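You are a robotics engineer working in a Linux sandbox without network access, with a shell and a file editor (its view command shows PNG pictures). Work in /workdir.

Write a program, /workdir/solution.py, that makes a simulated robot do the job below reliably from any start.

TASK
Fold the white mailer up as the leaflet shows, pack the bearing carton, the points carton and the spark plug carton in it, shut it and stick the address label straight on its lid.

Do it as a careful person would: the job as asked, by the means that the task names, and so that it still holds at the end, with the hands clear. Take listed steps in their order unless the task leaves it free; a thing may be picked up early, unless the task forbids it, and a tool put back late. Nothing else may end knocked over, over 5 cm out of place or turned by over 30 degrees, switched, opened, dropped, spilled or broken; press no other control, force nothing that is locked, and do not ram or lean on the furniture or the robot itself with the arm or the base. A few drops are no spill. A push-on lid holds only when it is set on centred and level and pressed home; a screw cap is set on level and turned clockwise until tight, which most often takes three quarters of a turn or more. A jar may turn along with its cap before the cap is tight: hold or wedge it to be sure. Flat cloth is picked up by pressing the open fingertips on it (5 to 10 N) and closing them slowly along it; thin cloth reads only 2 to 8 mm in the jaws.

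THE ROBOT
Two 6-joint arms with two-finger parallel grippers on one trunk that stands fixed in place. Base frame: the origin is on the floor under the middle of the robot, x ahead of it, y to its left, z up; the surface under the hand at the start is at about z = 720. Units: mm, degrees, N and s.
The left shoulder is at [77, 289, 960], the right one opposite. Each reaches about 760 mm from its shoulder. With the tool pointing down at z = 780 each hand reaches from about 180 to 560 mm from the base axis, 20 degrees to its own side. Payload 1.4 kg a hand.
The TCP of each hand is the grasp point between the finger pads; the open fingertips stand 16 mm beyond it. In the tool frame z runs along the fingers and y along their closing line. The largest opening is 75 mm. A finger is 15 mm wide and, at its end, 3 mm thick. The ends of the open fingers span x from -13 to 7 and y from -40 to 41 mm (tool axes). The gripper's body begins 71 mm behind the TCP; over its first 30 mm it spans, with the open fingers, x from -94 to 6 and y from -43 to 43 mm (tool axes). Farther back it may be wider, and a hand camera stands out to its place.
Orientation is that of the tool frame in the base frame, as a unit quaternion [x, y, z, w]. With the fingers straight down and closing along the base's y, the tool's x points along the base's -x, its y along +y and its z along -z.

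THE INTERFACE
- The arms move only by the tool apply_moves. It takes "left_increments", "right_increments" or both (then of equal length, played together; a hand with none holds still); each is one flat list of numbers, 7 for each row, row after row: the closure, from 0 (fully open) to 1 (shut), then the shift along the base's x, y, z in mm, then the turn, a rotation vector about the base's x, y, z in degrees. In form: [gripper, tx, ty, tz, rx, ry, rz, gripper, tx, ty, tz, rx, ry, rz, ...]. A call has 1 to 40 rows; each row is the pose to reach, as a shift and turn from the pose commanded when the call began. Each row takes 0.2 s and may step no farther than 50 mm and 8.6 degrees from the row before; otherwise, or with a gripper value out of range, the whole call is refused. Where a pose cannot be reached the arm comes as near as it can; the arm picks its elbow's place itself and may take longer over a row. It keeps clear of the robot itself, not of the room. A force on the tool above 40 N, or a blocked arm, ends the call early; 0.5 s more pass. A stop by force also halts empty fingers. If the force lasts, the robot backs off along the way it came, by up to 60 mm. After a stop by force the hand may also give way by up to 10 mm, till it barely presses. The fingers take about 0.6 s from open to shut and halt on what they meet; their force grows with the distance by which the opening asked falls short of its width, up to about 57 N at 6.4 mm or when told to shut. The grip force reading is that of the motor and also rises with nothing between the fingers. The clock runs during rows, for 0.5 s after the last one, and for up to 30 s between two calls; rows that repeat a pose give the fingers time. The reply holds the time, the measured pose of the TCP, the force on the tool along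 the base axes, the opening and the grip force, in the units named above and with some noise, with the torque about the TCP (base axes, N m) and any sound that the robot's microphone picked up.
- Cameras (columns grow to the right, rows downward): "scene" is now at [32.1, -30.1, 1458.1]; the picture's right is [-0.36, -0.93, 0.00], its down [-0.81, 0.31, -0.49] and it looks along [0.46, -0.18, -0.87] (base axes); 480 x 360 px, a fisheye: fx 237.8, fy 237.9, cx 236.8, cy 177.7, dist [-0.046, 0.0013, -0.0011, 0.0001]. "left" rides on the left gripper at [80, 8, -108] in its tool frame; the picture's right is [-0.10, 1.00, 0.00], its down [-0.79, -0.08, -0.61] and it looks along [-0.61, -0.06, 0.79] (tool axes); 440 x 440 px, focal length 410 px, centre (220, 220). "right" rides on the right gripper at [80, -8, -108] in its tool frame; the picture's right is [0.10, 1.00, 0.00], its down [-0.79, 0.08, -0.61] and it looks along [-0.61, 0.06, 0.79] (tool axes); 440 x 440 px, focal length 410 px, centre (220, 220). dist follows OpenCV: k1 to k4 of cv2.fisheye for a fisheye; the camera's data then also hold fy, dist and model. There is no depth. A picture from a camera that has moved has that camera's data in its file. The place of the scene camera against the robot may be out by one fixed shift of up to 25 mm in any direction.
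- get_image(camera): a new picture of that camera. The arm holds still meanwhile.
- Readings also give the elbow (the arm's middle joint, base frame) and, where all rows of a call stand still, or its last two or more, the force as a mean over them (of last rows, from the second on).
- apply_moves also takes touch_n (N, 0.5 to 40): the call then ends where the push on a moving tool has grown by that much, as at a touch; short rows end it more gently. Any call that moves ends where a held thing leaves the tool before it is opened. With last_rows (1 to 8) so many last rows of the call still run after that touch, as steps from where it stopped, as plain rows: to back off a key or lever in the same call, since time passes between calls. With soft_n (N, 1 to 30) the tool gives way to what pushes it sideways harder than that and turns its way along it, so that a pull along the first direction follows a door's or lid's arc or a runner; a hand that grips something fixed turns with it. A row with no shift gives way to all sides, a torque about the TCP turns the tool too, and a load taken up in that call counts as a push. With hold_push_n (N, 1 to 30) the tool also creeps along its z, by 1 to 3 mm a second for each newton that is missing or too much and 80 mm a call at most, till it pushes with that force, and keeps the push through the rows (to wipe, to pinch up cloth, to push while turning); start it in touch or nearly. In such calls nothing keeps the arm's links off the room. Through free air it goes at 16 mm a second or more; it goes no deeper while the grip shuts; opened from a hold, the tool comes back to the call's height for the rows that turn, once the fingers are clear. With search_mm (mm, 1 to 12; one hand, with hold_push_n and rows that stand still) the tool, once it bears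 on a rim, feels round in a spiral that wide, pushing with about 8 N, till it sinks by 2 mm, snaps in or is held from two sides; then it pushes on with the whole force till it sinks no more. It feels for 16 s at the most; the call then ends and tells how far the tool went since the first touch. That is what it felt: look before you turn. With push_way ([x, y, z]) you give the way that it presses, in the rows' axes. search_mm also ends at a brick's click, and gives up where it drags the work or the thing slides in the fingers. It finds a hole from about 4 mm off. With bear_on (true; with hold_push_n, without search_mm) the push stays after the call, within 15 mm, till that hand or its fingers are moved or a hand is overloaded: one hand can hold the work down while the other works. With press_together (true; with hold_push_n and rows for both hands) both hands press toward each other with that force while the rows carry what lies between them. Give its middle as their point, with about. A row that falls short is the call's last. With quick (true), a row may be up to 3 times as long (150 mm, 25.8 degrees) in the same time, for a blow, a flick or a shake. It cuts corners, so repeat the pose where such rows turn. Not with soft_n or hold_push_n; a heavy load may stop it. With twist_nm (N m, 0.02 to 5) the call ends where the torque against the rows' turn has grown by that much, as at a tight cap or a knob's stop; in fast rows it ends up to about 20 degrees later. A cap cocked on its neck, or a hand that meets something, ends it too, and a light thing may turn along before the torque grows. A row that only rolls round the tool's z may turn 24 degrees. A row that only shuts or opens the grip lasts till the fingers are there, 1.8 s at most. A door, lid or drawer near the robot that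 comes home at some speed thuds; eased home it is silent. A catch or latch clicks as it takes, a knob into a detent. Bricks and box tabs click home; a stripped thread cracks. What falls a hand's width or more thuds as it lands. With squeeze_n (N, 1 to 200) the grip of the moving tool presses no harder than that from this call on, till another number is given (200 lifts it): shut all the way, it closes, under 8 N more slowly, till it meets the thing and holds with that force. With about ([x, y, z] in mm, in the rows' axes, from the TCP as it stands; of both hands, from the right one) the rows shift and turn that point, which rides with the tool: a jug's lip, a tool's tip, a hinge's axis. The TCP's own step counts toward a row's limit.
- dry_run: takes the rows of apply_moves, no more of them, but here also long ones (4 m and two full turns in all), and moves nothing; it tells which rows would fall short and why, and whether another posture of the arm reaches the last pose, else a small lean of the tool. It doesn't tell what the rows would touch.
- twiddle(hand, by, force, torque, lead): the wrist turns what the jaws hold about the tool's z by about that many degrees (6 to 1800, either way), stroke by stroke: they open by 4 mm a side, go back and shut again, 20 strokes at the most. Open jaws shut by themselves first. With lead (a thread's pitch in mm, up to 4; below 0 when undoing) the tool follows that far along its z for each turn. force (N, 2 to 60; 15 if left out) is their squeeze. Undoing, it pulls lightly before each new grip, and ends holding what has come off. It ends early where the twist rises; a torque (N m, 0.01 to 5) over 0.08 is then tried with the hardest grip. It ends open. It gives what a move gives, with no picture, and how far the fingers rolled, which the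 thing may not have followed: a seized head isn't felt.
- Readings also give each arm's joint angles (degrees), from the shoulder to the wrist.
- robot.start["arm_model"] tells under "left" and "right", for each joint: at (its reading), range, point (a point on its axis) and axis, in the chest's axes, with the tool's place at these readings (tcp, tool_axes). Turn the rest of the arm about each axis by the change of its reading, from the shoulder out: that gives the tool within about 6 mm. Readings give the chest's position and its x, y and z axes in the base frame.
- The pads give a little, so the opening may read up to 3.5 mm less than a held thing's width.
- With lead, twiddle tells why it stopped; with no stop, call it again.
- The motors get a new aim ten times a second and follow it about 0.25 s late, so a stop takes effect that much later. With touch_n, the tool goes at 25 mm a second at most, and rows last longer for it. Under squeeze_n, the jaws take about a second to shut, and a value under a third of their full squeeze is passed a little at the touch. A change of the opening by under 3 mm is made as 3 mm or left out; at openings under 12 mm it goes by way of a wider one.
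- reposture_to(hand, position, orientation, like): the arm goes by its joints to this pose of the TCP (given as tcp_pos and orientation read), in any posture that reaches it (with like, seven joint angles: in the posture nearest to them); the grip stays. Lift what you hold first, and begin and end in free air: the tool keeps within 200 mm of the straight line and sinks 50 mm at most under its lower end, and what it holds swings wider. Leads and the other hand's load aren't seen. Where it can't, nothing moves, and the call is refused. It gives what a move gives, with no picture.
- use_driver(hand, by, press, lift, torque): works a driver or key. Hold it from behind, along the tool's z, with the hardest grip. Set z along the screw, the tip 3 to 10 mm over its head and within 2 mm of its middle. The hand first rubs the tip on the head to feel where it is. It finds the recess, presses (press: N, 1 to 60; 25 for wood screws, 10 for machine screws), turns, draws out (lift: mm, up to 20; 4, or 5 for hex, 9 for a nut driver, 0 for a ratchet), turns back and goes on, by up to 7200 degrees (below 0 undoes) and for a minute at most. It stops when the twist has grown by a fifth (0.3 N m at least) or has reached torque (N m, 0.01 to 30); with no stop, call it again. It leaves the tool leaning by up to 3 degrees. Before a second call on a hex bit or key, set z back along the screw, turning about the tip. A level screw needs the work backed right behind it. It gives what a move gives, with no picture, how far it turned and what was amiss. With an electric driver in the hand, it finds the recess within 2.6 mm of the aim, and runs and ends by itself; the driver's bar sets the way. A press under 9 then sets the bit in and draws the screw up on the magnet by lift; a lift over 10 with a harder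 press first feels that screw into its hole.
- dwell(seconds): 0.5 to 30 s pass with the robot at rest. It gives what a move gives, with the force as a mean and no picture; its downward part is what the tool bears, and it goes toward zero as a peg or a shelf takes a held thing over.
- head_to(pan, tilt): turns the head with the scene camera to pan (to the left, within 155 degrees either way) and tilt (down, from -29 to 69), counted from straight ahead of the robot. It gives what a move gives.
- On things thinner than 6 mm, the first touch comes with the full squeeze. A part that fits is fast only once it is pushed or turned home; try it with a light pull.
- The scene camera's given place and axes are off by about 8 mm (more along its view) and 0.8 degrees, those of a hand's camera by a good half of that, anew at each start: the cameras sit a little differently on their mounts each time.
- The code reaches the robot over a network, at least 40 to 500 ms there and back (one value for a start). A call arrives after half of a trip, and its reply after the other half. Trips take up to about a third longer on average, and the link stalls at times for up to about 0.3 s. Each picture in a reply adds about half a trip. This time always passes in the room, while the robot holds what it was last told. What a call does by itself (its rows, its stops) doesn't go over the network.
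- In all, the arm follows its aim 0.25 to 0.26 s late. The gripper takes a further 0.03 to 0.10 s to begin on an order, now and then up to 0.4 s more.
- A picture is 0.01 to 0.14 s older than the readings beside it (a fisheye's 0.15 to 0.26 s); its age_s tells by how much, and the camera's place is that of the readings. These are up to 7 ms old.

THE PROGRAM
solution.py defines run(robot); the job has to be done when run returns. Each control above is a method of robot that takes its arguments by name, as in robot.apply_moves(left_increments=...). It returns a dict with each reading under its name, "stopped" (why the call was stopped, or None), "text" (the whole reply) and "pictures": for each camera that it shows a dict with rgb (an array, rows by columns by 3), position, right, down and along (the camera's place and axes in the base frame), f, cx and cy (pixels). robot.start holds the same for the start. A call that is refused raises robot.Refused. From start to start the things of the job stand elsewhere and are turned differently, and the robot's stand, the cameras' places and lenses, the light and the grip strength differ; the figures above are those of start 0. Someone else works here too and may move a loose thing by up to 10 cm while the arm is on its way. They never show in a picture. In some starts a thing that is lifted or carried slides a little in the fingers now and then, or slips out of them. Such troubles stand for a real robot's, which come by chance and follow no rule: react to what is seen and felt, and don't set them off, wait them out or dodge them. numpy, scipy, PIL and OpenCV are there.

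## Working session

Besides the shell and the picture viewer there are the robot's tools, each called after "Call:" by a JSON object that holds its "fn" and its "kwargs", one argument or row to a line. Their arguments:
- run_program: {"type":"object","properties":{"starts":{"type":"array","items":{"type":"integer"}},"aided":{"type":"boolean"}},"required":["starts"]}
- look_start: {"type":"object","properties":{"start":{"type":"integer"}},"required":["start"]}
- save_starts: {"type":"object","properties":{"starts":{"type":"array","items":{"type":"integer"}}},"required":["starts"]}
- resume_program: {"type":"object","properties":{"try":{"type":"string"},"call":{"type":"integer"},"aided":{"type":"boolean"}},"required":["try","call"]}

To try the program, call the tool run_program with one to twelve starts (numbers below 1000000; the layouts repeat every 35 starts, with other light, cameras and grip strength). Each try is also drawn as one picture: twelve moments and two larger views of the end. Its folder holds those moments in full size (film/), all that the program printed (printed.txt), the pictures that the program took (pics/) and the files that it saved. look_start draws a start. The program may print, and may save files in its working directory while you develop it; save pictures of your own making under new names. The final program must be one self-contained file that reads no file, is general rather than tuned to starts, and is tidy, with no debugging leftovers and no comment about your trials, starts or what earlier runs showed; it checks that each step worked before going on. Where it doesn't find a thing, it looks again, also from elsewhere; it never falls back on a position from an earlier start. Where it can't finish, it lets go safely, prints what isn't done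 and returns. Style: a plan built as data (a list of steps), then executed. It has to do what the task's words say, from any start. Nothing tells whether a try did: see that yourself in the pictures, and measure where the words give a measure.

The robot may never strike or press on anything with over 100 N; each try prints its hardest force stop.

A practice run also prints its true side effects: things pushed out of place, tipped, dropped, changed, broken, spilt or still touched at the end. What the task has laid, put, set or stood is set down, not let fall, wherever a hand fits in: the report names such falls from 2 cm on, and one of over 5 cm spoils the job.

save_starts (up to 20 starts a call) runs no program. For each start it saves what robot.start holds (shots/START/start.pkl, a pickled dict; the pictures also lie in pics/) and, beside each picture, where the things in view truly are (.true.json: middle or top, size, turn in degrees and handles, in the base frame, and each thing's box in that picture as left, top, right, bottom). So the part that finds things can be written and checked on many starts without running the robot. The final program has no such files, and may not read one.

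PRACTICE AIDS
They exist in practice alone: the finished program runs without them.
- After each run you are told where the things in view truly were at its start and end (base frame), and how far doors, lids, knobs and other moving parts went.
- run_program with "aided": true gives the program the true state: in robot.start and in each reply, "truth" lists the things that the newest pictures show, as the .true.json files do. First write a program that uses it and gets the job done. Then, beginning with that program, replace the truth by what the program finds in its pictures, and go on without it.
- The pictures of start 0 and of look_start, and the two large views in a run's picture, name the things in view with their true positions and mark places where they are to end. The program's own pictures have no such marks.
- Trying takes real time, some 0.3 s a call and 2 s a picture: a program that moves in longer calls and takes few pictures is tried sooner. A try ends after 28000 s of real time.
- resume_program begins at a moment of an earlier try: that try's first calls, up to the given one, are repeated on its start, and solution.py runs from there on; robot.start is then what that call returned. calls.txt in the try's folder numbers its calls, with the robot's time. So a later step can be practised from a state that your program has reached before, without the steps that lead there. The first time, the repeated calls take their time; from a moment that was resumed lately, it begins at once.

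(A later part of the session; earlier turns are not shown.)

Call:
{"fn": "run_program", "kwargs": {
  "starts": [160,161,162,163,164,165,166,167,168,169,170,171],
  "aided": true
}}

```text
start 160: the program ran to its end; ended at 3169 s after 1899 calls; force stops 1, the hardest at 40 N; side effects: none; picture: runs/118_start160/film.png
truly, at the start (base frame, mm): white mailer middle [466.0, 18.0, 721.0], turned -2.0 degrees; bearing carton middle [585.0, 336.0, 729.0], turned 106.0 degrees; white mailer inside top [466.0, 22.0, 723.0], turned -2.0 degrees; points carton middle [258.0, -214.0, 730.0], turned -15.0 degrees; spark plug carton middle [343.0, 408.0, 732.0], turned -162.0 degrees; address label middle [476.0, -234.0, 795.0], turned -72.0 degrees; white mailer left front ear middle [336.0, -69.0, 721.0], turned to -0.0 degrees (shut 90.0, open 0.0); white mailer left outer wall middle [332.0, 22.0, 721.0], turned to 0.0 degrees (shut 90.0, open 0.0); white mailer left wall top middle [298.0, 23.0, 721.0], turned to 0.0 degrees (shut 90.0, open 0.0); white mailer left inner wall middle [265.0, 24.0, 721.0], turned to 0.0 degrees (shut 90.0, open 0.0); white mailer front wall middle [463.0, -74.0, 721.0], turned to 0.0 degrees (shut 90.0, open 0.0); white mailer left lid wing middle [357.0, 205.0, 721.0], turned to 0.0 degrees (shut 90.0, open 0.0); white mailer left back ear middle [341.0, 112.0, 721.0], turned to 0.0 degrees (shut 90.0, open 0.0); white mailer lid middle [471.0, 200.0, 721.0], turned to -0.0 degrees (shut 90.0, open 0.0); label feeder middle [512.0, -222.0, 757.0], turned -72.0 degrees; white mailer tuck flap middle [474.0, 287.0, 721.0], turned to -0.0 degrees (shut 90.0, open 0.0)
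truly, at the end (base frame, mm): address label middle [459.0, 35.0, 782.0], turned -84.0 degrees; white mailer left wall top middle [440.0, 151.0, 783.0], turned to 87.3 degrees (shut 90.0, open 0.0); white mailer left front ear middle [406.0, 147.0, 751.0], turned to 89.6 degrees (shut 90.0, open 0.0); label feeder middle [512.0, -222.0, 757.0], turned -72.0 degrees; white mailer left outer wall middle [440.0, 154.0, 752.0], turned to 89.6 degrees (shut 90.0, open 0.0)
truly, parts that move: white mailer left front ear turns from 90 (shut) to 0 (open) degrees: -0 at the start, -68.8 to 164.6 on the way, 89.6 at the end; white mailer left outer wall turns from 90 (shut) to 0 (open) degrees: 0 at the start, 0 to 90.6 on the way, 89.6 at the end; white mailer left wall top turns from 90 (shut) to 0 (open) degrees: 0 at the start, -0.2 to 98 on the way, 87.3 at the end; white mailer left inner wall turns from 90 (shut) to 0 (open) degrees: 0 at the start, 0 to 110.7 on the way, 92 at the end; white mailer front wall turns from 90 (shut) to 0 (open) degrees: 0 at the start, 0 to 158 on the way, 89.4 at the end; white mailer left lid wing turns from 90 (shut) to 0 (open) degrees: 0 at the start, -11.5 to 172 on the way, 102.9 at the end; white mailer left back ear turns from 90 (shut) to 0 (open) degrees: 0 at the start, -27.8 to 160.4 on the way, 89.6 at the end; white mailer lid turns from 90 (shut) to 0 (open) degrees: -0 at the start, -26.7 to 91.3 on the way, 91.3 at the end
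Trouble as I tried to lift the front wall's edge: the edge slipped from the finger.
Trouble as I tried to shut the lid: it isn't seen to be done.
The mailer is done

start 161: the program ran to its end; ended at 3460 s after 1856 calls; force stops 0; side effects: none; picture: runs/118_start161/film.png
truly, at the start (base frame, mm): white mailer middle [426.0, 30.0, 721.0], turned -81.0 degrees; bearing carton middle [583.0, 246.0, 729.0], turned -21.0 degrees; white mailer inside top [429.0, 30.0, 723.0], turned -81.0 degrees; points carton middle [482.0, -301.0, 730.0], turned -98.0 degrees; spark plug carton middle [401.0, 323.0, 732.0], turned 136.0 degrees; address label middle [558.0, -283.0, 795.0], turned -92.0 degrees; white mailer left front ear middle [316.0, 142.0, 721.0], turned to -0.0 degrees (shut 90.0, open 0.0); white mailer left outer wall middle [405.0, 162.0, 721.0], turned to 0.0 degrees (shut 90.0, open 0.0); white mailer left wall top middle [400.0, 196.0, 721.0], turned to 0.0 degrees (shut 90.0, open 0.0); white mailer left inner wall middle [395.0, 229.0, 721.0], turned to 0.0 degrees (shut 90.0, open 0.0); white mailer front wall middle [335.0, 16.0, 721.0], turned to 0.0 degrees (shut 90.0, open 0.0); white mailer right front ear middle [355.0, -110.0, 721.0], turned to -0.0 degrees (shut 90.0, open 0.0); white mailer left back ear middle [496.0, 169.0, 721.0], turned to 0.0 degrees (shut 90.0, open 0.0); white mailer right outer wall middle [446.0, -103.0, 721.0], turned to 0.0 degrees (shut 90.0, open 0.0); white mailer right wall top middle [451.0, -136.0, 721.0], turned to 0.0 degrees (shut 90.0, open 0.0); white mailer back wall middle [517.0, 44.0, 721.0], turned to -0.0 degrees (shut 90.0, open 0.0)
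truly, at the end (base frame, mm): address label middle [441.0, -17.0, 782.0], turned -90.0 degrees
truly, parts that move: white mailer left front ear turns from 90 (shut) to 0 (open) degrees: -0 at the start, -43.2 to 163.9 on the way, 89.7 at the end; white mailer left outer wall turns from 90 (shut) to 0 (open) degrees: 0 at the start, -0.1 to 90.6 on the way, 89.7 at the end; white mailer left wall top turns from 90 (shut) to 0 (open) degrees: 0 at the start, -0.3 to 80.2 on the way, 75.2 at the end; white mailer left inner wall turns from 90 (shut) to 0 (open) degrees: 0 at the start, 0 to 129.8 on the way, 103.9 at the end; white mailer front wall turns from 90 (shut) to 0 (open) degrees: 0 at the start, 0 to 150.6 on the way, 89.4 at the end; white mailer right front ear turns from 90 (shut) to 0 (open) degrees: -0 at the start, -43.2 to 169.2 on the way, 89.6 at the end; white mailer left back ear turns from 90 (shut) to 0 (open) degrees: 0 at the start, -27.8 to 160.8 on the way, 89.6 at the end; white mailer right outer wall turns from 90 (shut) to 0 (open) degrees: 0 at the start, -0.1 to 90.7 on the way, 89.7 at the end
Trouble as I tried to lay the mailer ready: the spark plug carton isn't in the fingers.
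Trouble as I tried to pack the points carton: the points carton isn't in the fingers.
Trouble as I tried to shut the lid: it isn't seen to be done.
The mailer is done

start 162: the program ran to its end; ended at 2897 s after 1647 calls; force stops 0; side effects: none; picture: runs/118_start162/film.png
truly, at the start (base frame, mm): white mailer middle [511.0, 171.0, 721.0], turned -155.0 degrees; bearing carton middle [509.0, 510.0, 729.0], turned -103.0 degrees; white mailer inside top [512.0, 167.0, 723.0], turned -155.0 degrees; points carton middle [377.0, -37.0, 730.0], turned 72.0 degrees; spark plug carton middle [412.0, 362.0, 732.0], turned -145.0 degrees; address label middle [526.0, -206.0, 795.0], turned -95.0 degrees; white mailer right inner wall middle [328.0, 87.0, 721.0], turned to 0.0 degrees (shut 90.0, open 0.0); white mailer right wall top middle [358.0, 101.0, 721.0], turned to 0.0 degrees (shut 90.0, open 0.0); white mailer right back ear middle [433.0, 35.0, 721.0], turned to 0.0 degrees (shut 90.0, open 0.0); white mailer right outer wall middle [389.0, 115.0, 721.0], turned to 0.0 degrees (shut 90.0, open 0.0); white mailer right front ear middle [357.0, 200.0, 721.0], turned to -0.0 degrees (shut 90.0, open 0.0); white mailer right lid wing middle [484.0, -44.0, 721.0], turned to 0.0 degrees (shut 90.0, open 0.0); white mailer front wall middle [472.0, 254.0, 721.0], turned to 0.0 degrees (shut 90.0, open 0.0); white mailer back wall middle [549.0, 87.0, 721.0], turned to -0.0 degrees (shut 90.0, open 0.0); white mailer lid middle [587.0, 5.0, 721.0], turned to -0.0 degrees (shut 90.0, open 0.0); label feeder middle [564.0, -209.0, 757.0], turned -95.0 degrees
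truly, at the end (base frame, mm): address label middle [447.0, 58.0, 782.0], turned -89.0 degrees; white mailer left front ear middle [410.0, 178.0, 751.0], turned to 89.5 degrees (shut 90.0, open 0.0); white mailer left wall top middle [444.0, 179.0, 783.0], turned to 88.8 degrees (shut 90.0, open 0.0); white mailer left outer wall middle [444.0, 182.0, 752.0], turned to 89.5 degrees (shut 90.0, open 0.0); white mailer left inner wall middle [444.0, 175.0, 753.0], turned to 90.5 degrees (shut 90.0, open 0.0); white mailer left lid wing middle [444.0, 165.0, 758.0], turned to 103.1 degrees (shut 90.0, open 0.0)
truly, parts that move: white mailer right inner wall turns from 90 (shut) to 0 (open) degrees: 0 at the start, -0.1 to 110.4 on the way, 93.6 at the end; white mailer right wall top turns from 90 (shut) to 0 (open) degrees: 0 at the start, -0.4 to 89.6 on the way, 85.7 at the end; white mailer right back ear turns from 90 (shut) to 0 (open) degrees: 0 at the start, -35.4 to 167.1 on the way, 89.5 at the end; white mailer right outer wall turns from 90 (shut) to 0 (open) degrees: 0 at the start, -0.1 to 90.7 on the way, 89.6 at the end; white mailer right front ear turns from 90 (shut) to 0 (open) degrees: -0 at the start, -17.2 to 169.3 on the way, 89.5 at the end; white mailer right lid wing turns from 90 (shut) to 0 (open) degrees: 0 at the start, 0 to 172 on the way, 103.1 at the end; white mailer front wall turns from 90 (shut) to 0 (open) degrees: 0 at the start, 0 to 142.4 on the way, 89.4 at the end; white mailer back wall turns from 90 (shut) to 0 (open) degrees: -0 at the start, -0.9 to 149.8 on the way, 91 at the end
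The mailer is done

start 163: the program ran to its end; ended at 3841 s after 2038 calls; force stops 1, the hardest at 40 N; side effects: none; picture: runs/118_start163/film.png
truly, at the start (base frame, mm): white mailer middle [394.0, 14.0, 721.0], turned -75.0 degrees; bearing carton middle [458.0, 245.0, 729.0], turned 159.0 degrees; white mailer inside top [398.0, 16.0, 723.0], turned -75.0 degrees; points carton middle [249.0, -391.0, 730.0], turned 151.0 degrees; spark plug carton middle [448.0, 363.0, 732.0], turned -12.0 degrees; address label middle [353.0, -346.0, 795.0], turned -59.0 degrees; white mailer left wall top middle [349.0, 176.0, 721.0], turned to 0.0 degrees (shut 90.0, open 0.0); white mailer left outer wall middle [358.0, 144.0, 721.0], turned to 0.0 degrees (shut 90.0, open 0.0); white mailer left inner wall middle [340.0, 208.0, 721.0], turned to 0.0 degrees (shut 90.0, open 0.0); white mailer left back ear middle [447.0, 161.0, 721.0], turned to 0.0 degrees (shut 90.0, open 0.0); white mailer left front ear middle [273.0, 113.0, 721.0], turned to -0.0 degrees (shut 90.0, open 0.0); white mailer back wall middle [483.0, 39.0, 721.0], turned to -0.0 degrees (shut 90.0, open 0.0); white mailer left lid wing middle [540.0, 174.0, 721.0], turned to 0.0 degrees (shut 90.0, open 0.0); white mailer front wall middle [305.0, -10.0, 721.0], turned to 0.0 degrees (shut 90.0, open 0.0); white mailer right front ear middle [340.0, -132.0, 721.0], turned to -0.0 degrees (shut 90.0, open 0.0); white mailer lid middle [570.0, 63.0, 721.0], turned to -0.0 degrees (shut 90.0, open 0.0)
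truly, at the end (base frame, mm): address label middle [486.0, -10.0, 782.0], turned -81.0 degrees; label feeder middle [385.0, -326.0, 757.0], turned -59.0 degrees
truly, parts that move: white mailer left wall top turns from 90 (shut) to 0 (open) degrees: 0 at the start, -0.2 to 98.3 on the way, 88.8 at the end; white mailer left outer wall turns from 90 (shut) to 0 (open) degrees: 0 at the start, -0.2 to 90.7 on the way, 89.6 at the end; white mailer left inner wall turns from 90 (shut) to 0 (open) degrees: 0 at the start, 0 to 110.1 on the way, 90.5 at the end; white mailer left back ear turns from 90 (shut) to 0 (open) degrees: 0 at the start, -29.6 to 163.3 on the way, 89.6 at the end; white mailer left front ear turns from 90 (shut) to 0 (open) degrees: -0 at the start, -66.8 to 165.7 on the way, 89.5 at the end; white mailer back wall turns from 90 (shut) to 0 (open) degrees: -0 at the start, -1 to 148.4 on the way, 90.7 at the end; white mailer left lid wing turns from 90 (shut) to 0 (open) degrees: 0 at the start, -12.8 to 172 on the way, 103.1 at the end; white mailer front wall turns from 90 (shut) to 0 (open) degrees: 0 at the start, 0 to 157.4 on the way, 89.7 at the end
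Trouble as I tried to lay the mailer ready: the bearing carton isn't in the fingers.
Trouble as I tried to roll the left wall over: the side wall's tabs don't click.
Trouble as I tried to shut the lid: it isn't seen to be done.
The mailer is done

start 164: the program ran to its end; ended at 3337 s after 1838 calls; force stops 0; side effects: none; picture: runs/118_start164/film.png
truly, at the start (base frame, mm): white mailer middle [489.0, 101.0, 721.0], turned 168.0 degrees; bearing carton middle [308.0, 253.0, 729.0], turned -18.0 degrees; white mailer inside top [488.0, 97.0, 723.0], turned 168.0 degrees; points carton middle [296.0, -258.0, 730.0], turned -133.0 degrees; spark plug carton middle [305.0, 411.0, 732.0], turned -93.0 degrees; address label middle [490.0, -304.0, 795.0], turned -72.0 degrees; white mailer right lid wing middle [339.0, -54.0, 721.0], turned to 0.0 degrees (shut 90.0, open 0.0); white mailer right back ear middle [346.0, 39.0, 721.0], turned to 0.0 degrees (shut 90.0, open 0.0); white mailer lid middle [451.0, -77.0, 721.0], turned to -0.0 degrees (shut 90.0, open 0.0); white mailer tuck flap middle [433.0, -162.0, 721.0], turned to -0.0 degrees (shut 90.0, open 0.0); white mailer back wall middle [470.0, 11.0, 721.0], turned to -0.0 degrees (shut 90.0, open 0.0); white mailer right inner wall middle [292.0, 143.0, 721.0], turned to 0.0 degrees (shut 90.0, open 0.0); white mailer right wall top middle [325.0, 136.0, 721.0], turned to 0.0 degrees (shut 90.0, open 0.0); white mailer right outer wall middle [358.0, 129.0, 721.0], turned to 0.0 degrees (shut 90.0, open 0.0); white mailer right front ear middle [383.0, 216.0, 721.0], turned to -0.0 degrees (shut 90.0, open 0.0); white mailer left lid wing middle [563.0, -102.0, 721.0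], turned to 0.0 degrees (shut 90.0, open 0.0)
truly, at the end (base frame, mm): address label middle [465.0, -2.0, 782.0], turned -86.0 degrees; label feeder middle [526.0, -292.0, 757.0], turned -72.0 degrees
truly, parts that move: white mailer right lid wing turns from 90 (shut) to 0 (open) degrees: 0 at the start, -0.4 to 172 on the way, 101.7 at the end; white mailer right back ear turns from 90 (shut) to 0 (open) degrees: 0 at the start, -31.5 to 166.2 on the way, 89.6 at the end; white mailer lid turns from 90 (shut) to 0 (open) degrees: -0 at the start, -31.1 to 91.5 on the way, 91.5 at the end; white mailer tuck flap turns from 90 (shut) to 0 (open) degrees: -0 at the start, -0 to 115.5 on the way, 88.1 at the end; white mailer back wall turns from 90 (shut) to 0 (open) degrees: -0 at the start, -1.2 to 148.9 on the way, 90.7 at the end; white mailer right inner wall turns from 90 (shut) to 0 (open) degrees: 0 at the start, 0 to 110.7 on the way, 95.3 at the end; white mailer right wall top turns from 90 (shut) to 0 (open) degrees: 0 at the start, -0.2 to 96.2 on the way, 84 at the end; white mailer right outer wall turns from 90 (shut) to 0 (open) degrees: 0 at the start, -0.1 to 90.7 on the way, 89.6 at the end
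Trouble as I tried to shut the lid: it isn't seen to be done.
The mailer is done

start 165: the program ran to its end; ended at 3020 s after 1757 calls; force stops 0; side effects: none; picture: runs/118_start165/film.png
truly, at the start (base frame, mm): white mailer middle [359.0, 28.0, 721.0], turned -77.0 degrees; bearing carton middle [538.0, 247.0, 729.0], turned 11.0 degrees; white mailer inside top [363.0, 29.0, 723.0], turned -77.0 degrees; points carton middle [383.0, -304.0, 730.0], turned -19.0 degrees; spark plug carton middle [505.0, 343.0, 732.0], turned -59.0 degrees; address label middle [566.0, -291.0, 795.0], turned -93.0 degrees; white mailer left outer wall middle [328.0, 158.0, 721.0], turned to 0.0 degrees (shut 90.0, open 0.0); white mailer left front ear middle [242.0, 131.0, 721.0], turned to -0.0 degrees (shut 90.0, open 0.0); white mailer left wall top middle [320.0, 191.0, 721.0], turned to 0.0 degrees (shut 90.0, open 0.0); white mailer front wall middle [270.0, 7.0, 721.0], turned to 0.0 degrees (shut 90.0, open 0.0); white mailer left inner wall middle [313.0, 223.0, 721.0], turned to 0.0 degrees (shut 90.0, open 0.0); white mailer right front ear middle [301.0, -117.0, 721.0], turned to -0.0 degrees (shut 90.0, open 0.0); white mailer left back ear middle [418.0, 173.0, 721.0], turned to 0.0 degrees (shut 90.0, open 0.0); white mailer back wall middle [449.0, 49.0, 721.0], turned to -0.0 degrees (shut 90.0, open 0.0); white mailer right outer wall middle [391.0, -103.0, 721.0], turned to 0.0 degrees (shut 90.0, open 0.0); white mailer right wall top middle [398.0, -135.0, 721.0], turned to 0.0 degrees (shut 90.0, open 0.0)
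truly, at the end (base frame, mm): address label middle [458.0, -4.0, 782.0], turned -93.0 degrees
truly, parts that move: white mailer left outer wall turns from 90 (shut) to 0 (open) degrees: 0 at the start, 0 to 90.6 on the way, 89.6 at the end; white mailer left front ear turns from 90 (shut) to 0 (open) degrees: -0 at the start, -73.3 to 164.3 on the way, 89.7 at the end; white mailer left wall top turns from 90 (shut) to 0 (open) degrees: 0 at the start, -0.3 to 98.3 on the way, 90.3 at the end; white mailer front wall turns from 90 (shut) to 0 (open) degrees: 0 at the start, 0 to 159.4 on the way, 89.4 at the end; white mailer left inner wall turns from 90 (shut) to 0 (open) degrees: 0 at the start, 0 to 110.2 on the way, 89 at the end; white mailer right front ear turns from 90 (shut) to 0 (open) degrees: -0 at the start, -73.3 to 170.3 on the way, 89.6 at the end; white mailer left back ear turns from 90 (shut) to 0 (open) degrees: 0 at the start, -41.3 to 162.3 on the way, 89.6 at the end; white mailer back wall turns from 90 (shut) to 0 (open) degrees: -0 at the start, -1.2 to 151.3 on the way, 90.7 at the end
Trouble as I tried to pack the bearing carton: the bearing carton isn't where it was.
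Trouble as I tried to shut the lid: it isn't seen to be done.
The mailer is done

start 166: the program ran to its end; ended at 3792 s after 1823 calls; force stops 0; side effects: none; picture: runs/118_start166/film.png
truly, at the start (base frame, mm): white mailer middle [377.0, -30.0, 721.0], turned -96.0 degrees; bearing carton middle [580.0, 225.0, 729.0], turned 2.0 degrees; white mailer inside top [381.0, -31.0, 723.0], turned -96.0 degrees; points carton middle [427.0, -455.0, 730.0], turned -11.0 degrees; spark plug carton middle [397.0, 281.0, 732.0], turned -27.0 degrees; address label middle [411.0, -348.0, 795.0], turned -74.0 degrees; white mailer right inner wall middle [354.0, -230.0, 721.0], turned to 0.0 degrees (shut 90.0, open 0.0); white mailer right wall top middle [358.0, -197.0, 721.0], turned to 0.0 degrees (shut 90.0, open 0.0); white mailer left front ear middle [301.0, 106.0, 721.0], turned to -0.0 degrees (shut 90.0, open 0.0); white mailer right outer wall middle [362.0, -164.0, 721.0], turned to 0.0 degrees (shut 90.0, open 0.0); white mailer left outer wall middle [392.0, 103.0, 721.0], turned to 0.0 degrees (shut 90.0, open 0.0); white mailer right front ear middle [272.0, -147.0, 721.0], turned to -0.0 degrees (shut 90.0, open 0.0); white mailer front wall middle [286.0, -20.0, 721.0], turned to 0.0 degrees (shut 90.0, open 0.0); white mailer left wall top middle [396.0, 136.0, 721.0], turned to 0.0 degrees (shut 90.0, open 0.0); label feeder middle [448.0, -337.0, 757.0], turned -74.0 degrees; white mailer left inner wall middle [399.0, 169.0, 721.0], turned to 0.0 degrees (shut 90.0, open 0.0)
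truly, at the end (base frame, mm): address label middle [489.0, -20.0, 782.0], turned -80.0 degrees; label feeder middle [448.0, -337.0, 757.0], turned -74.0 degrees
truly, parts that move: white mailer right inner wall turns from 90 (shut) to 0 (open) degrees: 0 at the start, 0 to 110.3 on the way, 92.3 at the end; white mailer right wall top turns from 90 (shut) to 0 (open) degrees: 0 at the start, -0.2 to 98.3 on the way, 87 at the end; white mailer left front ear turns from 90 (shut) to 0 (open) degrees: -0 at the start, -69.5 to 164.2 on the way, 89.8 at the end; white mailer right outer wall turns from 90 (shut) to 0 (open) degrees: 0 at the start, -0.1 to 90.7 on the way, 89.6 at the end; white mailer left outer wall turns from 90 (shut) to 0 (open) degrees: 0 at the start, 0 to 90.6 on the way, 89.6 at the end; white mailer right front ear turns from 90 (shut) to 0 (open) degrees: -0 at the start, -69.5 to 168.8 on the way, 89.5 at the end; white mailer front wall turns from 90 (shut) to 0 (open) degrees: 0 at the start, 0 to 158.2 on the way, 89.6 at the end; white mailer left wall top turns from 90 (shut) to 0 (open) degrees: 0 at the start, -0.2 to 95 on the way, 87.1 at the end
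Trouble as I tried to roll the right wall over: the right outer stands at 102 degrees.
Trouble as I tried to shut the lid: it isn't seen to be done.
The mailer is done

start 167: the program ran to its end; ended at 3968 s after 2261 calls; force stops 0; side effects: none; picture: runs/118_start167/film.png
truly, at the start (base frame, mm): white mailer middle [459.0, 107.0, 721.0], turned -164.0 degrees; bearing carton middle [529.0, 338.0, 729.0], turned -27.0 degrees; white mailer inside top [460.0, 104.0, 723.0], turned -164.0 degrees; points carton middle [340.0, -329.0, 730.0], turned -49.0 degrees; spark plug carton middle [720.0, 284.0, 732.0], turned 49.0 degrees; address label middle [447.0, -333.0, 795.0], turned -115.0 degrees; white mailer right back ear middle [361.0, -15.0, 721.0], turned to 0.0 degrees (shut 90.0, open 0.0); white mailer right inner wall middle [265.0, 53.0, 721.0], turned to -0.0 degrees (shut 90.0, open 0.0); white mailer right lid wing middle [399.0, -101.0, 721.0], turned to 0.0 degrees (shut 90.0, open 0.0); white mailer right wall top middle [297.0, 62.0, 721.0], turned to -0.0 degrees (shut 90.0, open 0.0); white mailer right outer wall middle [330.0, 71.0, 721.0], turned to -0.0 degrees (shut 90.0, open 0.0); white mailer right front ear middle [312.0, 160.0, 721.0], turned to -0.0 degrees (shut 90.0, open 0.0); white mailer back wall middle [484.0, 19.0, 721.0], turned to -0.0 degrees (shut 90.0, open 0.0); white mailer lid middle [509.0, -68.0, 721.0], turned to -0.0 degrees (shut 90.0, open 0.0); white mailer tuck flap middle [532.0, -152.0, 721.0], turned to -0.0 degrees (shut 90.0, open 0.0); white mailer front wall middle [434.0, 196.0, 721.0], turned to 0.0 degrees (shut 90.0, open 0.0)
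truly, at the end (base frame, mm): address label middle [449.0, -8.0, 782.0], turned -92.0 degrees; label feeder middle [482.0, -349.0, 757.0], turned -115.0 degrees
truly, parts that move: white mailer right back ear turns from 90 (shut) to 0 (open) degrees: 0 at the start, -34.3 to 165 on the way, 89.6 at the end; white mailer right inner wall turns from 90 (shut) to 0 (open) degrees: -0 at the start, -0 to 111 on the way, 92.6 at the end; white mailer right lid wing turns from 90 (shut) to 0 (open) degrees: 0 at the start, 0 to 172 on the way, 97.2 at the end; white mailer right wall top turns from 90 (shut) to 0 (open) degrees: -0 at the start, -0.3 to 95.9 on the way, 86.8 at the end; white mailer right outer wall turns from 90 (shut) to 0 (open) degrees: -0 at the start, -0.1 to 90.7 on the way, 89.6 at the end; white mailer right front ear turns from 90 (shut) to 0 (open) degrees: -0 at the start, -73.3 to 167.3 on the way, 89.6 at the end; white mailer back wall turns from 90 (shut) to 0 (open) degrees: -0 at the start, -1 to 149.5 on the way, 90.7 at the end; white mailer lid turns from 90 (shut) to 0 (open) degrees: -0 at the start, -34 to 91.5 on the way, 91.5 at the end
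Trouble as I tried to roll the right wall over: the side wall's tabs don't click.
Trouble as I tried to pack the points carton: the points carton isn't where it was.
Trouble as I tried to pack the points carton: the points carton isn't in the fingers.
Trouble as I tried to pack the spark plug carton: there is no free place for the spark plug carton.
Trouble as I tried to pack the spark plug carton: the spark plug carton isn't in the fingers.
Trouble as I tried to shut the lid: it isn't seen to be done.
The mailer is done

start 168: the program ran to its end; ended at 2881 s after 1650 calls; force stops 0; side effects: none; picture: runs/118_start168/film.png
truly, at the start (base frame, mm): white mailer middle [513.0, 39.0, 721.0], turned 153.0 degrees; bearing carton middle [593.0, 340.0, 729.0], turned 23.0 degrees; white mailer inside top [511.0, 35.0, 723.0], turned 153.0 degrees; points carton middle [327.0, -318.0, 730.0], turned 18.0 degrees; spark plug carton middle [502.0, 377.0, 732.0], turned 145.0 degrees; address label middle [508.0, -360.0, 795.0], turned -90.0 degrees; white mailer tuck flap middle [390.0, -201.0, 721.0], turned to -0.0 degrees (shut 90.0, open 0.0); white mailer lid middle [430.0, -123.0, 721.0], turned to -0.0 degrees (shut 90.0, open 0.0); white mailer right lid wing middle [327.0, -72.0, 721.0], turned to 0.0 degrees (shut 90.0, open 0.0); white mailer right inner wall middle [334.0, 131.0, 721.0], turned to 0.0 degrees (shut 90.0, open 0.0); white mailer back wall middle [471.0, -43.0, 721.0], turned to -0.0 degrees (shut 90.0, open 0.0); white mailer right wall top middle [364.0, 115.0, 721.0], turned to 0.0 degrees (shut 90.0, open 0.0); white mailer left lid wing middle [531.0, -177.0, 721.0], turned to 0.0 degrees (shut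 90.0, open 0.0); white mailer right back ear middle [358.0, 16.0, 721.0], turned to 0.0 degrees (shut 90.0, open 0.0); white mailer right outer wall middle [394.0, 100.0, 721.0], turned to 0.0 degrees (shut 90.0, open 0.0); white mailer right front ear middle [441.0, 178.0, 721.0], turned to -0.0 degrees (shut 90.0, open 0.0)
truly, at the end (base frame, mm): address label middle [431.0, -16.0, 782.0], turned -89.0 degrees; label feeder middle [546.0, -360.0, 757.0], turned -90.0 degrees
truly, parts that move: white mailer tuck flap turns from 90 (shut) to 0 (open) degrees: -0 at the start, -0 to 115.4 on the way, 88.2 at the end; white mailer lid turns from 90 (shut) to 0 (open) degrees: -0 at the start, -15.6 to 91.3 on the way, 91.3 at the end; white mailer right lid wing turns from 90 (shut) to 0 (open) degrees: 0 at the start, -0.5 to 172 on the way, 103.1 at the end; white mailer right inner wall turns from 90 (shut) to 0 (open) degrees: 0 at the start, 0 to 126 on the way, 101.1 at the end; white mailer back wall turns from 90 (shut) to 0 (open) degrees: -0 at the start, -0.8 to 150.6 on the way, 90.9 at the end; white mailer right wall top turns from 90 (shut) to 0 (open) degrees: 0 at the start, -0.2 to 80.3 on the way, 78.1 at the end; white mailer left lid wing turns from 90 (shut) to 0 (open) degrees: 0 at the start, -13 to 172 on the way, 103.1 at the end; white mailer right back ear turns from 90 (shut) to 0 (open) degrees: 0 at the start, -38.6 to 167.1 on the way, 89.6 at the end
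The mailer is done

start 169: the program ran to its end; ended at 3161 s after 1755 calls; force stops 0; side effects: none; picture: runs/118_start169/film.png
truly, at the start (base frame, mm): white mailer middle [427.0, -9.0, 721.0], turned -148.0 degrees; bearing carton middle [474.0, 259.0, 729.0], turned 61.0 degrees; white mailer inside top [429.0, -12.0, 723.0], turned -148.0 degrees; points carton middle [348.0, -418.0, 730.0], turned -6.0 degrees; spark plug carton middle [472.0, 389.0, 732.0], turned -166.0 degrees; address label middle [462.0, -402.0, 795.0], turned -63.0 degrees; white mailer right lid wing middle [428.0, -225.0, 721.0], turned to 0.0 degrees (shut 90.0, open 0.0); white mailer front wall middle [378.0, 69.0, 721.0], turned to 0.0 degrees (shut 90.0, open 0.0); white mailer right back ear middle [368.0, -153.0, 721.0], turned to 0.0 degrees (shut 90.0, open 0.0); white mailer right front ear middle [270.0, 0.0, 721.0], turned to -0.0 degrees (shut 90.0, open 0.0); label feeder middle [496.0, -385.0, 757.0], turned -63.0 degrees; white mailer lid middle [524.0, -163.0, 721.0], turned to -0.0 degrees (shut 90.0, open 0.0); white mailer right outer wall middle [313.0, -80.0, 721.0], turned to 0.0 degrees (shut 90.0, open 0.0); white mailer back wall middle [476.0, -86.0, 721.0], turned to -0.0 degrees (shut 90.0, open 0.0); white mailer right wall top middle [285.0, -98.0, 721.0], turned to 0.0 degrees (shut 90.0, open 0.0); white mailer left front ear middle [486.0, 136.0, 721.0], turned to -0.0 degrees (shut 90.0, open 0.0)
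truly, at the end (base frame, mm): address label middle [457.0, -30.0, 782.0], turned -82.0 degrees; label feeder middle [496.0, -385.0, 757.0], turned -63.0 degrees
truly, parts that move: white mailer right lid wing turns from 90 (shut) to 0 (open) degrees: 0 at the start, 0 to 172 on the way, 102.8 at the end; white mailer front wall turns from 90 (shut) to 0 (open) degrees: 0 at the start, 0 to 158.5 on the way, 89.4 at the end; white mailer right back ear turns from 90 (shut) to 0 (open) degrees: 0 at the start, -30.4 to 168.5 on the way, 89.6 at the end; white mailer right front ear turns from 90 (shut) to 0 (open) degrees: -0 at the start, -70.3 to 167.4 on the way, 89.5 at the end; white mailer lid turns from 90 (shut) to 0 (open) degrees: -0 at the start, -18 to 91.5 on the way, 91.5 at the end; white mailer right outer wall turns from 90 (shut) to 0 (open) degrees: 0 at the start, 0 to 90.7 on the way, 89.6 at the end; white mailer back wall turns from 90 (shut) to 0 (open) degrees: -0 at the start, -0.8 to 148.6 on the way, 90.7 at the end; white mailer right wall top turns from 90 (shut) to 0 (open) degrees: 0 at the start, -0.2 to 84 on the way, 81.4 at the end
Trouble as I tried to shut the lid: it isn't seen to be done.
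The mailer is done

start 170: the program ran to its end; ended at 3408 s after 1636 calls; force stops 0; side effects: none; picture: runs/118_start170/film.png
truly, at the start (base frame, mm): white mailer middle [392.0, -21.0, 721.0], turned -117.0 degrees; bearing carton middle [399.0, 387.0, 729.0], turned 108.0 degrees; white mailer inside top [395.0, -23.0, 723.0], turned -117.0 degrees; points carton middle [357.0, -433.0, 730.0], turned -108.0 degrees; spark plug carton middle [271.0, 161.0, 732.0], turned -115.0 degrees; address label middle [513.0, -354.0, 795.0], turned -115.0 degrees; white mailer right back ear middle [416.0, -175.0, 721.0], turned to 0.0 degrees (shut 90.0, open 0.0); white mailer right wall top middle [317.0, -171.0, 721.0], turned to 0.0 degrees (shut 90.0, open 0.0); white mailer right inner wall middle [302.0, -201.0, 721.0], turned to 0.0 degrees (shut 90.0, open 0.0); white mailer right outer wall middle [332.0, -141.0, 721.0], turned to 0.0 degrees (shut 90.0, open 0.0); white mailer front wall middle [310.0, 20.0, 721.0], turned to 0.0 degrees (shut 90.0, open 0.0); white mailer left front ear middle [367.0, 134.0, 721.0], turned to -0.0 degrees (shut 90.0, open 0.0); white mailer right lid wing middle [505.0, -205.0, 721.0], turned to 0.0 degrees (shut 90.0, open 0.0); white mailer right front ear middle [254.0, -94.0, 721.0], turned to -0.0 degrees (shut 90.0, open 0.0); white mailer left outer wall middle [451.0, 99.0, 721.0], turned to 0.0 degrees (shut 90.0, open 0.0); white mailer back wall middle [474.0, -62.0, 721.0], turned to -0.0 degrees (shut 90.0, open 0.0)
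truly, at the end (base frame, mm): address label middle [430.0, -17.0, 782.0], turned -86.0 degrees; label feeder middle [548.0, -370.0, 757.0], turned -115.0 degrees
truly, parts that move: white mailer right back ear turns from 90 (shut) to 0 (open) degrees: 0 at the start, -34.6 to 169.2 on the way, 89.6 at the end; white mailer right wall top turns from 90 (shut) to 0 (open) degrees: 0 at the start, -0.2 to 80.2 on the way, 77.4 at the end; white mailer right inner wall turns from 90 (shut) to 0 (open) degrees: 0 at the start, 0 to 130.3 on the way, 101.8 at the end; white mailer right outer wall turns from 90 (shut) to 0 (open) degrees: 0 at the start, -0.1 to 90.7 on the way, 89.7 at the end; white mailer front wall turns from 90 (shut) to 0 (open) degrees: 0 at the start, 0 to 158.7 on the way, 89.5 at the end; white mailer left front ear turns from 90 (shut) to 0 (open) degrees: -0 at the start, -70.9 to 163.1 on the way, 89.6 at the end; white mailer right lid wing turns from 90 (shut) to 0 (open) degrees: 0 at the start, -0.1 to 172 on the way, 103.1 at the end; white mailer right front ear turns from 90 (shut) to 0 (open) degrees: -0 at the start, -70.9 to 169.8 on the way, 89.6 at the end
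Trouble as I tried to lay the mailer ready: the spark plug carton isn't in the fingers.
Trouble as I tried to pack the spark plug carton: the spark plug carton isn't where it was.
The mailer is done

start 171: the program ran to its end; ended at 3205 s after 1855 calls; force stops 1, the hardest at 40 N; side effects: none; picture: runs/118_start171/film.png
truly, at the start (base frame, mm): white mailer middle [380.0, -12.0, 721.0], turned -66.0 degrees; bearing carton middle [583.0, 279.0, 729.0], turned 85.0 degrees; white mailer inside top [383.0, -11.0, 723.0], turned -66.0 degrees; points carton middle [574.0, -242.0, 730.0], turned 54.0 degrees; spark plug carton middle [424.0, 270.0, 732.0], turned -91.0 degrees; address label middle [446.0, -386.0, 795.0], turned -100.0 degrees; white mailer right front ear middle [348.0, -165.0, 721.0], turned to -0.0 degrees (shut 90.0, open 0.0); white mailer front wall middle [296.0, -49.0, 721.0], turned to 0.0 degrees (shut 90.0, open 0.0); white mailer right outer wall middle [433.0, -135.0, 721.0], turned to 0.0 degrees (shut 90.0, open 0.0); white mailer right wall top middle [447.0, -166.0, 721.0], turned to 0.0 degrees (shut 90.0, open 0.0); white mailer right inner wall middle [460.0, -197.0, 721.0], turned to 0.0 degrees (shut 90.0, open 0.0); white mailer left front ear middle [246.0, 68.0, 721.0], turned to -0.0 degrees (shut 90.0, open 0.0); white mailer right back ear middle [514.0, -93.0, 721.0], turned to 0.0 degrees (shut 90.0, open 0.0); white mailer back wall middle [464.0, 25.0, 721.0], turned to -0.0 degrees (shut 90.0, open 0.0); white mailer left inner wall middle [299.0, 172.0, 721.0], turned to 0.0 degrees (shut 90.0, open 0.0); white mailer left outer wall middle [326.0, 110.0, 721.0], turned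 to 0.0 degrees (shut 90.0, open 0.0)
truly, at the end (base frame, mm): address label middle [446.0, -7.0, 782.0], turned -90.0 degrees; label feeder middle [483.0, -392.0, 757.0], turned -100.0 degrees
truly, parts that move: white mailer right front ear turns from 90 (shut) to 0 (open) degrees: -0 at the start, -69.3 to 169.5 on the way, 89.5 at the end; white mailer front wall turns from 90 (shut) to 0 (open) degrees: 0 at the start, 0 to 158.1 on the way, 89.4 at the end; white mailer right outer wall turns from 90 (shut) to 0 (open) degrees: 0 at the start, -0.1 to 90.7 on the way, 89.6 at the end; white mailer right wall top turns from 90 (shut) to 0 (open) degrees: 0 at the start, -0.3 to 89.3 on the way, 85.9 at the end; white mailer right inner wall turns from 90 (shut) to 0 (open) degrees: 0 at the start, 0 to 110.5 on the way, 93.4 at the end; white mailer left front ear turns from 90 (shut) to 0 (open) degrees: -0 at the start, -69.3 to 163.5 on the way, 89.8 at the end; white mailer right back ear turns from 90 (shut) to 0 (open) degrees: 0 at the start, -32.6 to 163.8 on the way, 89.6 at the end; white mailer back wall turns from 90 (shut) to 0 (open) degrees: -0 at the start, -1 to 149.1 on the way, 90.7 at the end
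Trouble as I tried to shut the lid: it isn't seen to be done.
The mailer is done
```

```bash
cd /workdir; for d in runs/118_*; do echo "$d $(grep MISS $d/out.txt $d/printed.txt -h | head -1) $(grep -E 'lid seen|^   rest|raised' $d/out.txt | sed -E 's/^\[[0-9]+\] //; s/lid seen at (-?[0-9]+).* lid=(-?[0-9]+).*/seen\1\/\2/; s/^raised.* lid=(-?[0-9]+).*/raised\1/' | tr '\n' ' ')"; done; cat dev/end.py | head -20; python3 dev/end.py 118 2>&1 | cut -c1-200
```

```text
runs/118_start160 MISS {0: 74}    rest 0 seen36/36 seen36/36 raised5 seen6/5    rest 0 seen90/91 seen90/91 
runs/118_start161 MISS {0: 74}    rest 0 seen36/35 seen36/35 raised1 seen0/1    rest 0 seen90/91 seen90/91 
runs/118_start162 MISS {0: 0}    rest 0 seen90/92 seen90/92 
runs/118_start163 MISS {0: 50}    rest 0 seen24/23 seen24/23 raised1 seen0/1    rest 0 seen90/91 seen90/91 
runs/118_start164 MISS {0: 74}    rest 0 seen39/37 seen39/37 raised5 seen3/5    rest 0 seen90/92 seen90/92 
runs/118_start165 MISS {0: 90}    rest 0 seen45/46 seen45/46 raised4 seen3/4    rest 0 seen90/91 seen90/91 
runs/118_start166 MISS {0: 90}    rest 0 seen45/48 seen45/48 raised4 seen3/4    rest 0 seen90/91 seen90/91 
runs/118_start167 MISS {0: 74}    rest 0 seen36/37 seen36/37 raised2 seen0/2    rest 0 seen90/91 seen90/91 
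runs/118_start168 MISS {0: 0}    rest 0 seen90/91 seen90/91 
runs/118_start169 MISS {0: 50}    rest 0 seen24/26 seen24/26 raised0 seen0/0    rest 0 seen90/92 seen90/92 
runs/118_start170 MISS {0: 0}    rest 0 seen90/92 seen90/91 
runs/118_start171 MISS {0: 50}    rest 0 seen24/23 seen24/23 raised1 seen0/1    rest 0 seen90/91 seen90/91 
"""end.py run : the last truth of each thing in each try"""
import sys,glob,pickle,re,numpy as np
for d in sorted(glob.glob('/workdir/runs/%s_*'%sys.argv[1])):
    last={}; box=None; packed={}
    for f in sorted(glob.glob(d+'/v_*.pkl'))[-45:]:
        T=pickle.load(open(f,'rb'))['truth']; last.update(T)
        m=T.get('white mailer')
        for n,t in T.items():
            if m and ('carton' in n or n=='address label'):
                a=np.radians(m['yaw']); v=np.array(t['centre'])-m['centre']
                packed[n]=(round(v[0]*np.cos(a)+v[1]*np.sin(a)),round(-v[0]*np.sin(a)+v[1]*np.cos(a)),int(v[2]),int((t['yaw']-m['yaw']+90)%180-90),t.get('tilt'))
    o=open(d+'/out.txt').read()
    print(d[14:],*['%s%s'%(n[:2],str(p).replace(' ','')) for n,p in sorted(packed.items())],*['%s=%.0f'%(''.join(w[0] for w in n.split()[2:]),t['now']) for n,t in sorted(last.items()) if 'now' in t and re.search('lid$|tuck|inner',n)],'clicks',o.count('TEXT'),re.findall(r'skew.*',o)[-1:])
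118_start160 ad(15,15,95,-1,35) be(-24,34,11,89,0) po(-18,-26,12,0,0) sp(42,6,14,-90,0) liw=92 l=91 riw=94 tf=88 clicks 2 []
118_start161 ad(284,114,74,-3,0) be(-22,29,11,-1,0) po(-21,-26,12,0,0) sp(41,1,14,-90,0) liw=104 l=92 riw=102 tf=88 clicks 2 []
118_start162 ad(19,10,97,1,35) be(-23,29,11,1,0) po(-19,-23,12,1,0) sp(39,6,14,-90,0) liw=90 l=91 riw=94 tf=88 clicks 2 []
118_start163 ad(357,-73,74,33,0) be(-21,31,11,0,0) po(-24,-28,12,-1,0) sp(40,-1,14,89,0) liw=90 l=92 riw=93 tf=88 clicks 2 []
118_start164 ad(320,0,74,13,0) be(-24,31,11,-1,0) po(-25,-24,12,0,0) sp(40,5,14,-90,0) liw=99 l=92 riw=95 tf=88 clicks 2 []
118_start165 ad(301,116,74,-2,0) be(-23,30,11,-1,0) po(-22,-28,12,0,0) sp(41,-1,14,89,0) liw=89 l=92 riw=100 tf=88 clicks 2 []
118_start166 ad(352,-44,74,14,0) be(-24,30,11,89,0) po(-21,-31,12,0,0) sp(41,0,14,-90,0) liw=92 l=92 riw=92 tf=88 clicks 2 []
118_start167 ad(14,12,93,0,35) be(-26,30,11,0,0) po(-23,-24,12,0,0) sp(41,-2,14,89,90) liw=90 l=92 riw=93 tf=88 clicks 4 []
118_start168 ad(365,61,74,-3,0) be(-25,28,11,-90,0) po(-19,-28,12,1,0) sp(40,3,14,-90,0) liw=92 l=91 riw=101 tf=88 clicks 2 []
118_start169 ad(387,-51,74,18,0) be(-23,31,11,0,0) po(-23,-27,12,1,0) sp(42,6,14,-90,0) liw=103 l=92 riw=98 tf=88 clicks 2 []
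118_start170 ad(359,54,74,-30,0) be(-25,33,11,0,0) po(-20,-27,12,0,0) sp(41,1,14,-90,0) liw=101 l=92 riw=102 tf=88 clicks 2 []
118_start171 ad(397,0,74,-10,0) be(-25,26,11,-90,0) po(-21,-28,12,1,0) sp(40,2,14,-89,0) liw=94 l=92 riw=93 tf=88 clicks 2 []
```

```bash
cd /workdir; for d in runs/118_*; do echo "$d: $(sed -n '/== 19/,/== 20/p' $d/out.txt | grep -E '\] (a[0-9]+|turned) r|STOP|rest' | sed -E 's/^\[[0-9]+\] ([a-z0-9]+) .* w([0-9]+) g([0-9]+).* lid=(-?[0-9]+).*tuck=([0-9]+).*/w\2g\3:\4\/\5/; s/.*STOP.*/STOP/; s/ +rest (.*)/\n   R\1/' | cut -c1-20| tr '\n' ' ' | sed 's/    R/\n   R/g')"; done
```

```text
runs/118_start160: 
   R0 STOP STOP w33g5:19/115 STOP w30g5:29/115 w30g6:36/115 w30g6:42/115 w30g6:49/115 STOP 
   R0 STOP w33g2:20/115 STOP w30g7:27/115 w30g7:35/115 w30g6:42/115 w30g7:48/115 w30g7:56/115 w30g8:63/115 w30g8:72/116 STOP w30g5:73/102 
runs/118_start161: 
   R0 w34g10:20/115 w34g9:27/115 w34g9:33/115 w34g10:40/115 w34g9:46/115 STOP 
   R0 w31g7:32/115 w30g3:35/115 w27g4:37/115 STOP w22g9:41/116 w22g8:47/116 w22g8:54/116 w22g9:61/116 w22g9:70/115 w21g4:74/101 
runs/118_start162: 
   R0 w34g6:21/115 STOP w33g4:26/115 w32g14:34/116 w32g14:40/116 w32g14:47/116 w32g12:54/115 w31g11:62/115 w31g9:69/115 w30g4:72/102 
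runs/118_start163: 
   R0 w35g16:20/116 w35g16:26/116 w35g16:33/116 w35g16:39/116 w35g16:46/116 STOP 
   R0 w35g13:22/116 w35g14:29/116 w35g13:35/116 w35g12:41/116 w35g12:47/116 w34g11:54/116 w34g9:59/116 w33g4:64/116 STOP w33g2:68/103 
runs/118_start164: 
   R0 STOP w30g3:27/115 w27g8:30/115 w27g8:36/115 w27g7:43/115 STOP w26g5:48/115 
   R0 w30g3:22/115 w27g4:35/115 STOP w24g2:39/115 w23g5:52/115 w23g5:59/115 w23g6:66/115 w23g5:73/115 w23g3:78/115 w24g9:75/103 
runs/118_start165: 
   R0 w35g11:21/115 w35g10:28/115 w35g10:34/115 w35g10:40/115 w35g10:47/116 STOP 
   R0 w30g3:34/115 w27g3:38/115 w24g5:39/115 w24g6:46/115 w24g6:52/115 w24g4:58/115 w24g5:65/115 w24g5:72/115 w24g5:71/102 
runs/118_start166: 
   R0 STOP w32g7:20/115 w32g6:27/115 w32g7:33/115 w32g6:40/115 w32g6:46/115 
   R0 w30g3:35/115 w27g4:39/115 w24g6:40/115 w24g6:47/115 w24g6:54/115 w24g6:61/115 w24g7:68/115 w24g7:73/115 w24g7:73/102 
runs/118_start167: 
   R0 w32g19:23/116 w31g14:28/116 w31g14:34/116 w31g14:41/116 STOP w30g2:44/115 STOP 
   R0 w31g6:34/115 w30g3:35/115 w27g3:38/115 w24g9:42/116 w24g8:49/116 w24g8:55/116 w24g8:62/116 w24g8:68/115 w24g5:73/101 
runs/118_start168: 
   R0 STOP w31g8:22/115 w31g8:28/115 w31g8:34/115 w31g8:41/115 w31g8:48/115 w35g2:53/115 STOP w30g2:66/113 w27g4:74/115 w27g8:74/101 
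runs/118_start169: 
   R0 STOP w30g8:22/115 w30g8:29/115 w30g8:35/115 w30g8:41/115 w30g8:48/115 STOP 
   R0 STOP w31g5:19/115 w32g6:26/115 w32g6:32/115 w32g6:39/115 w32g7:45/115 w32g8:54/115 w32g7:64/115 w32g6:71/115 w33g7:71/110 
runs/118_start170: 
   R0 STOP w32g7:22/115 w32g8:28/115 w32g7:34/115 w32g7:41/115 w31g7:48/115 w31g7:54/115 w31g6:62/115 w32g8:72/115 w33g6:72/109 
runs/118_start171: 
   R0 w34g8:23/115 w34g8:30/115 w34g8:36/115 w34g8:43/115 w34g7:48/115 STOP 
   R0 w34g8:24/116 w34g5:29/116 w34g5:35/116 w34g5:42/116 STOP w28g11:45/116 w28g11:51/116 w28g9:57/116 w28g9:66/116 w30g0:69/103 
```

```bash
cd /workdir; for d in runs/118_*; do echo "$d $(grep -E '\[[0-9]+, ?-?[0-9]+, ?72[0-9]\]' $d/out.txt | tail -1 | grep -oE '\[[0-9]+, ?-?[0-9]+, ?72[0-9]\].*' | cut -c1-60)"; done; grep -n "Trouble" -B7 -A5 runs/118_start167/out.txt | sed -n '/pack the points carton: the points carton isn.t in/,/== 16/p' | cut -c1-220 | head -60
```

```text
runs/118_start160 [451,50,721] -82
runs/118_start161 [439,-1,721] -89
runs/118_start162 [446,78,721] -89
runs/118_start163 [438,8,721] -92
runs/118_start164 [462,15,721] -85
runs/118_start165 [455,12,721] -91
runs/118_start166 [443,5,721] -88
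runs/118_start167 [445,5,721] -92
runs/118_start168 [428,1,721] -87
runs/118_start169 [452,-12,721] -81
runs/118_start170 [428,-1,721] -85
runs/118_start171 [446,11,721] -90
301:Trouble as I tried to pack the points carton: the points carton isn't in the fingers.
302-[1303] trouble r [176.5 -32.2  31.8] F[0.  0.3 0.9] w0 | bW=90 fW=90 LinW=89 lid=0 RinW=92 Rlidwing=0 RoutW=90 RWtop=88 tuck=0 | [436, -2, 721] yaw -90 tilt 0
303-[1317] at [441.   3.] -89.9 share 0.95 err [5.1 4.8 0.1]
304-[1317] at [441.   3.] -89.9 share 0.95 err [5.1 4.8 0.1]
305-   standing? points carton 0.7 0.86
306-   standing? spark plug carton 0.84 0.84
--
332-[1462] dragged l [-260.4  126.6    2.5] F[-0.7  2.1  0.6] w0 g41 
333-   slide spark plug carton [687.1 294.3] -> [612.7 265.1] 11.6 12 [ 0.5 -0.  -0.9] [ 0. -1.  0.]
334-   close look [1473] spark plug carton (array([-11.1,   3.3,   1.3]), np.float64(-2.6)) (np.float64(0.62), 0.9) hid 0.08
335-[1488] dragged l [-276.7  156.6   25.4] F[-3.7  0.   7. ] w0 g40 
336-   slide spark plug carton [618.6 265.3] -> [576.7 238.1] 12.4 12 [ 0.5 -0.  -0.9] [-0.9 -0.  -0.5]
337-   close look [1499] spark plug carton (array([-4.3,  7.1,  2.2]), np.float64(1.2)) (np.float64(0.76), 0.79) hid 0.08
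338-[1513] dragged l [-241.1  113.9    3.7] F[0.2 2.5 0.1] w0 g44 
339:Trouble as I tried to pack the spark plug carton: there is no free place for the spark plug carton.
340-[1521] trouble |  | [436, -2, 721] yaw -90 tilt 0
341-[1533] at [441.   3.] -89.9 share 0.95 err [5.2 4.9 0.1]
342-[1533] at [441.   3.] -89.8 share 0.95 err [5.1 4.8 0.2]
343-   standing? spark plug carton 0.58 0.58
344-   close look [1540] spark plug carton (array([6.7, 5.7, 2.2]), np.float64(-4.1)) (np.float64(0.61), 0.74) hid 1.00
345-   tight swing left -7 [589. 235. 793.] [77, 2]
346-   gripped 11 23.4 14.9
347-   [1561] heard: thud
348-   [1561] TEXT heard: thud
349-   [1561] STOP stopped in row 27 (left hand): the held thing left the tool; the commanded pose is now the measured one
350-   stop dev ('l', array([ 0.3,  2.3,  1.5, -3.2,  0.3,  0.6]), array([17.,  1.]), array([ 23.,   8., 119.,  23., 100.,  22.])) ('r', array([-0. ,  0.5,  0.2, -0.5, -0.3,  0.3]), array([3., 1.]), array([-49.,  10., 10
351-[1565] at [441.   3.] -89.8 share 0.95 err [5.2 4.8 0.2] Lin=96/89 Ltop=76/90 Rtop=78/88
352:Trouble as I tried to pack the spark plug carton: the spark plug carton isn't in the fingers.
353-[1569] trouble l [-175.4  -39.1   33.3] F[-0.2  0.1  0.9] w0 | bW=90 fW=90 LinW=89 Llidwing=0 LoutW=90 LWtop=90 lid=0 RinW=92 RWtop=88 tuck=0 | [436, -2, 721] yaw -90 tilt 0
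354-[1583] at [441.   3.] -89.8 share 0.94 err [5.2 4.7 0.2]
355-[1583] at [441.   3.] -89.8 share 0.95 err [5.1 4.7 0.2]
356-   standing? spark plug carton 0.76 0.76
357-   aside spark plug carton [412.4 176.7] 0 -> [420. 320.] 0 left 13 24
--
442-[1971] f58 r [-14.7 -37.5 118.6] F[-0.3  3.2  0.7] w66 g1 bW=91 fW=90 Llidwing=103 lid=51 tuck=72  [443,0,721] -91
443-[1972] f66 r [-14.9 -44.2 106.8] F[0.4 2.6 1.2] w66 g0 bW=91 fW=90 Llidwing=103 lid=59 tuck=69  [443,0,721] -91
444-[1973] f74 r [-19.1 -57.1  92.1] F[0.1 1.8 1.6] w66 g1 bW=91 fW=90 Llidwing=103 lid=70 tuck=69  [443,0,721] -91
445-[1980] at [447.   4.] -90.3 share 0.89 err [ 4.5  3.8 -0.3] Lwing=118/103 f=100/90 lid=85/37 Ltop=73/88 Rtop=75/87 tuck=95/68
446-[1980] at [447.   7.] -90.3 share 0.92 err [ 4.7  6.6 -0.3] lid=90/37 Ltop=80/88 Rtop=80/87 tuck=90/68
447-[1983] lid seen at 36 l [-150.1   -6.4  119.5] F[-0.9 -1.7  0.1] w75 g0 LWtop=88 lid=37 RWtop=87 tuck=68  [442,0,721] -90
448-   plain 0.02
449:Trouble as I tried to shut the lid: it isn't seen to be done.
450-[1988] trouble l [-369.8 -117.7  189.6] F[-0.6  1.7  0.4] w75 r [ 373.7 -118.1  191.6] F[0.4 1.4 0.1] w66 | fW=90 lid=37 RWtop=87 tuck=68 | [442, 0, 721] yaw -90 tilt 0
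451-[2000] at [447.   6.] -90.2 share 0.93 err [ 4.5  6.3 -0.2]
452-[2003] lid seen at 36 l [-147.4   -0.6  120.5] F[-0.7 -2.   0.2] w75 g0 LWtop=88 lid=37 RWtop=87 tuck=68  [442,0,721] -90
453-   plain 0.06
454-[2007] at [447.   5.] -90.1 share 0.91 err [ 4.6  5.3 -0.1]
```

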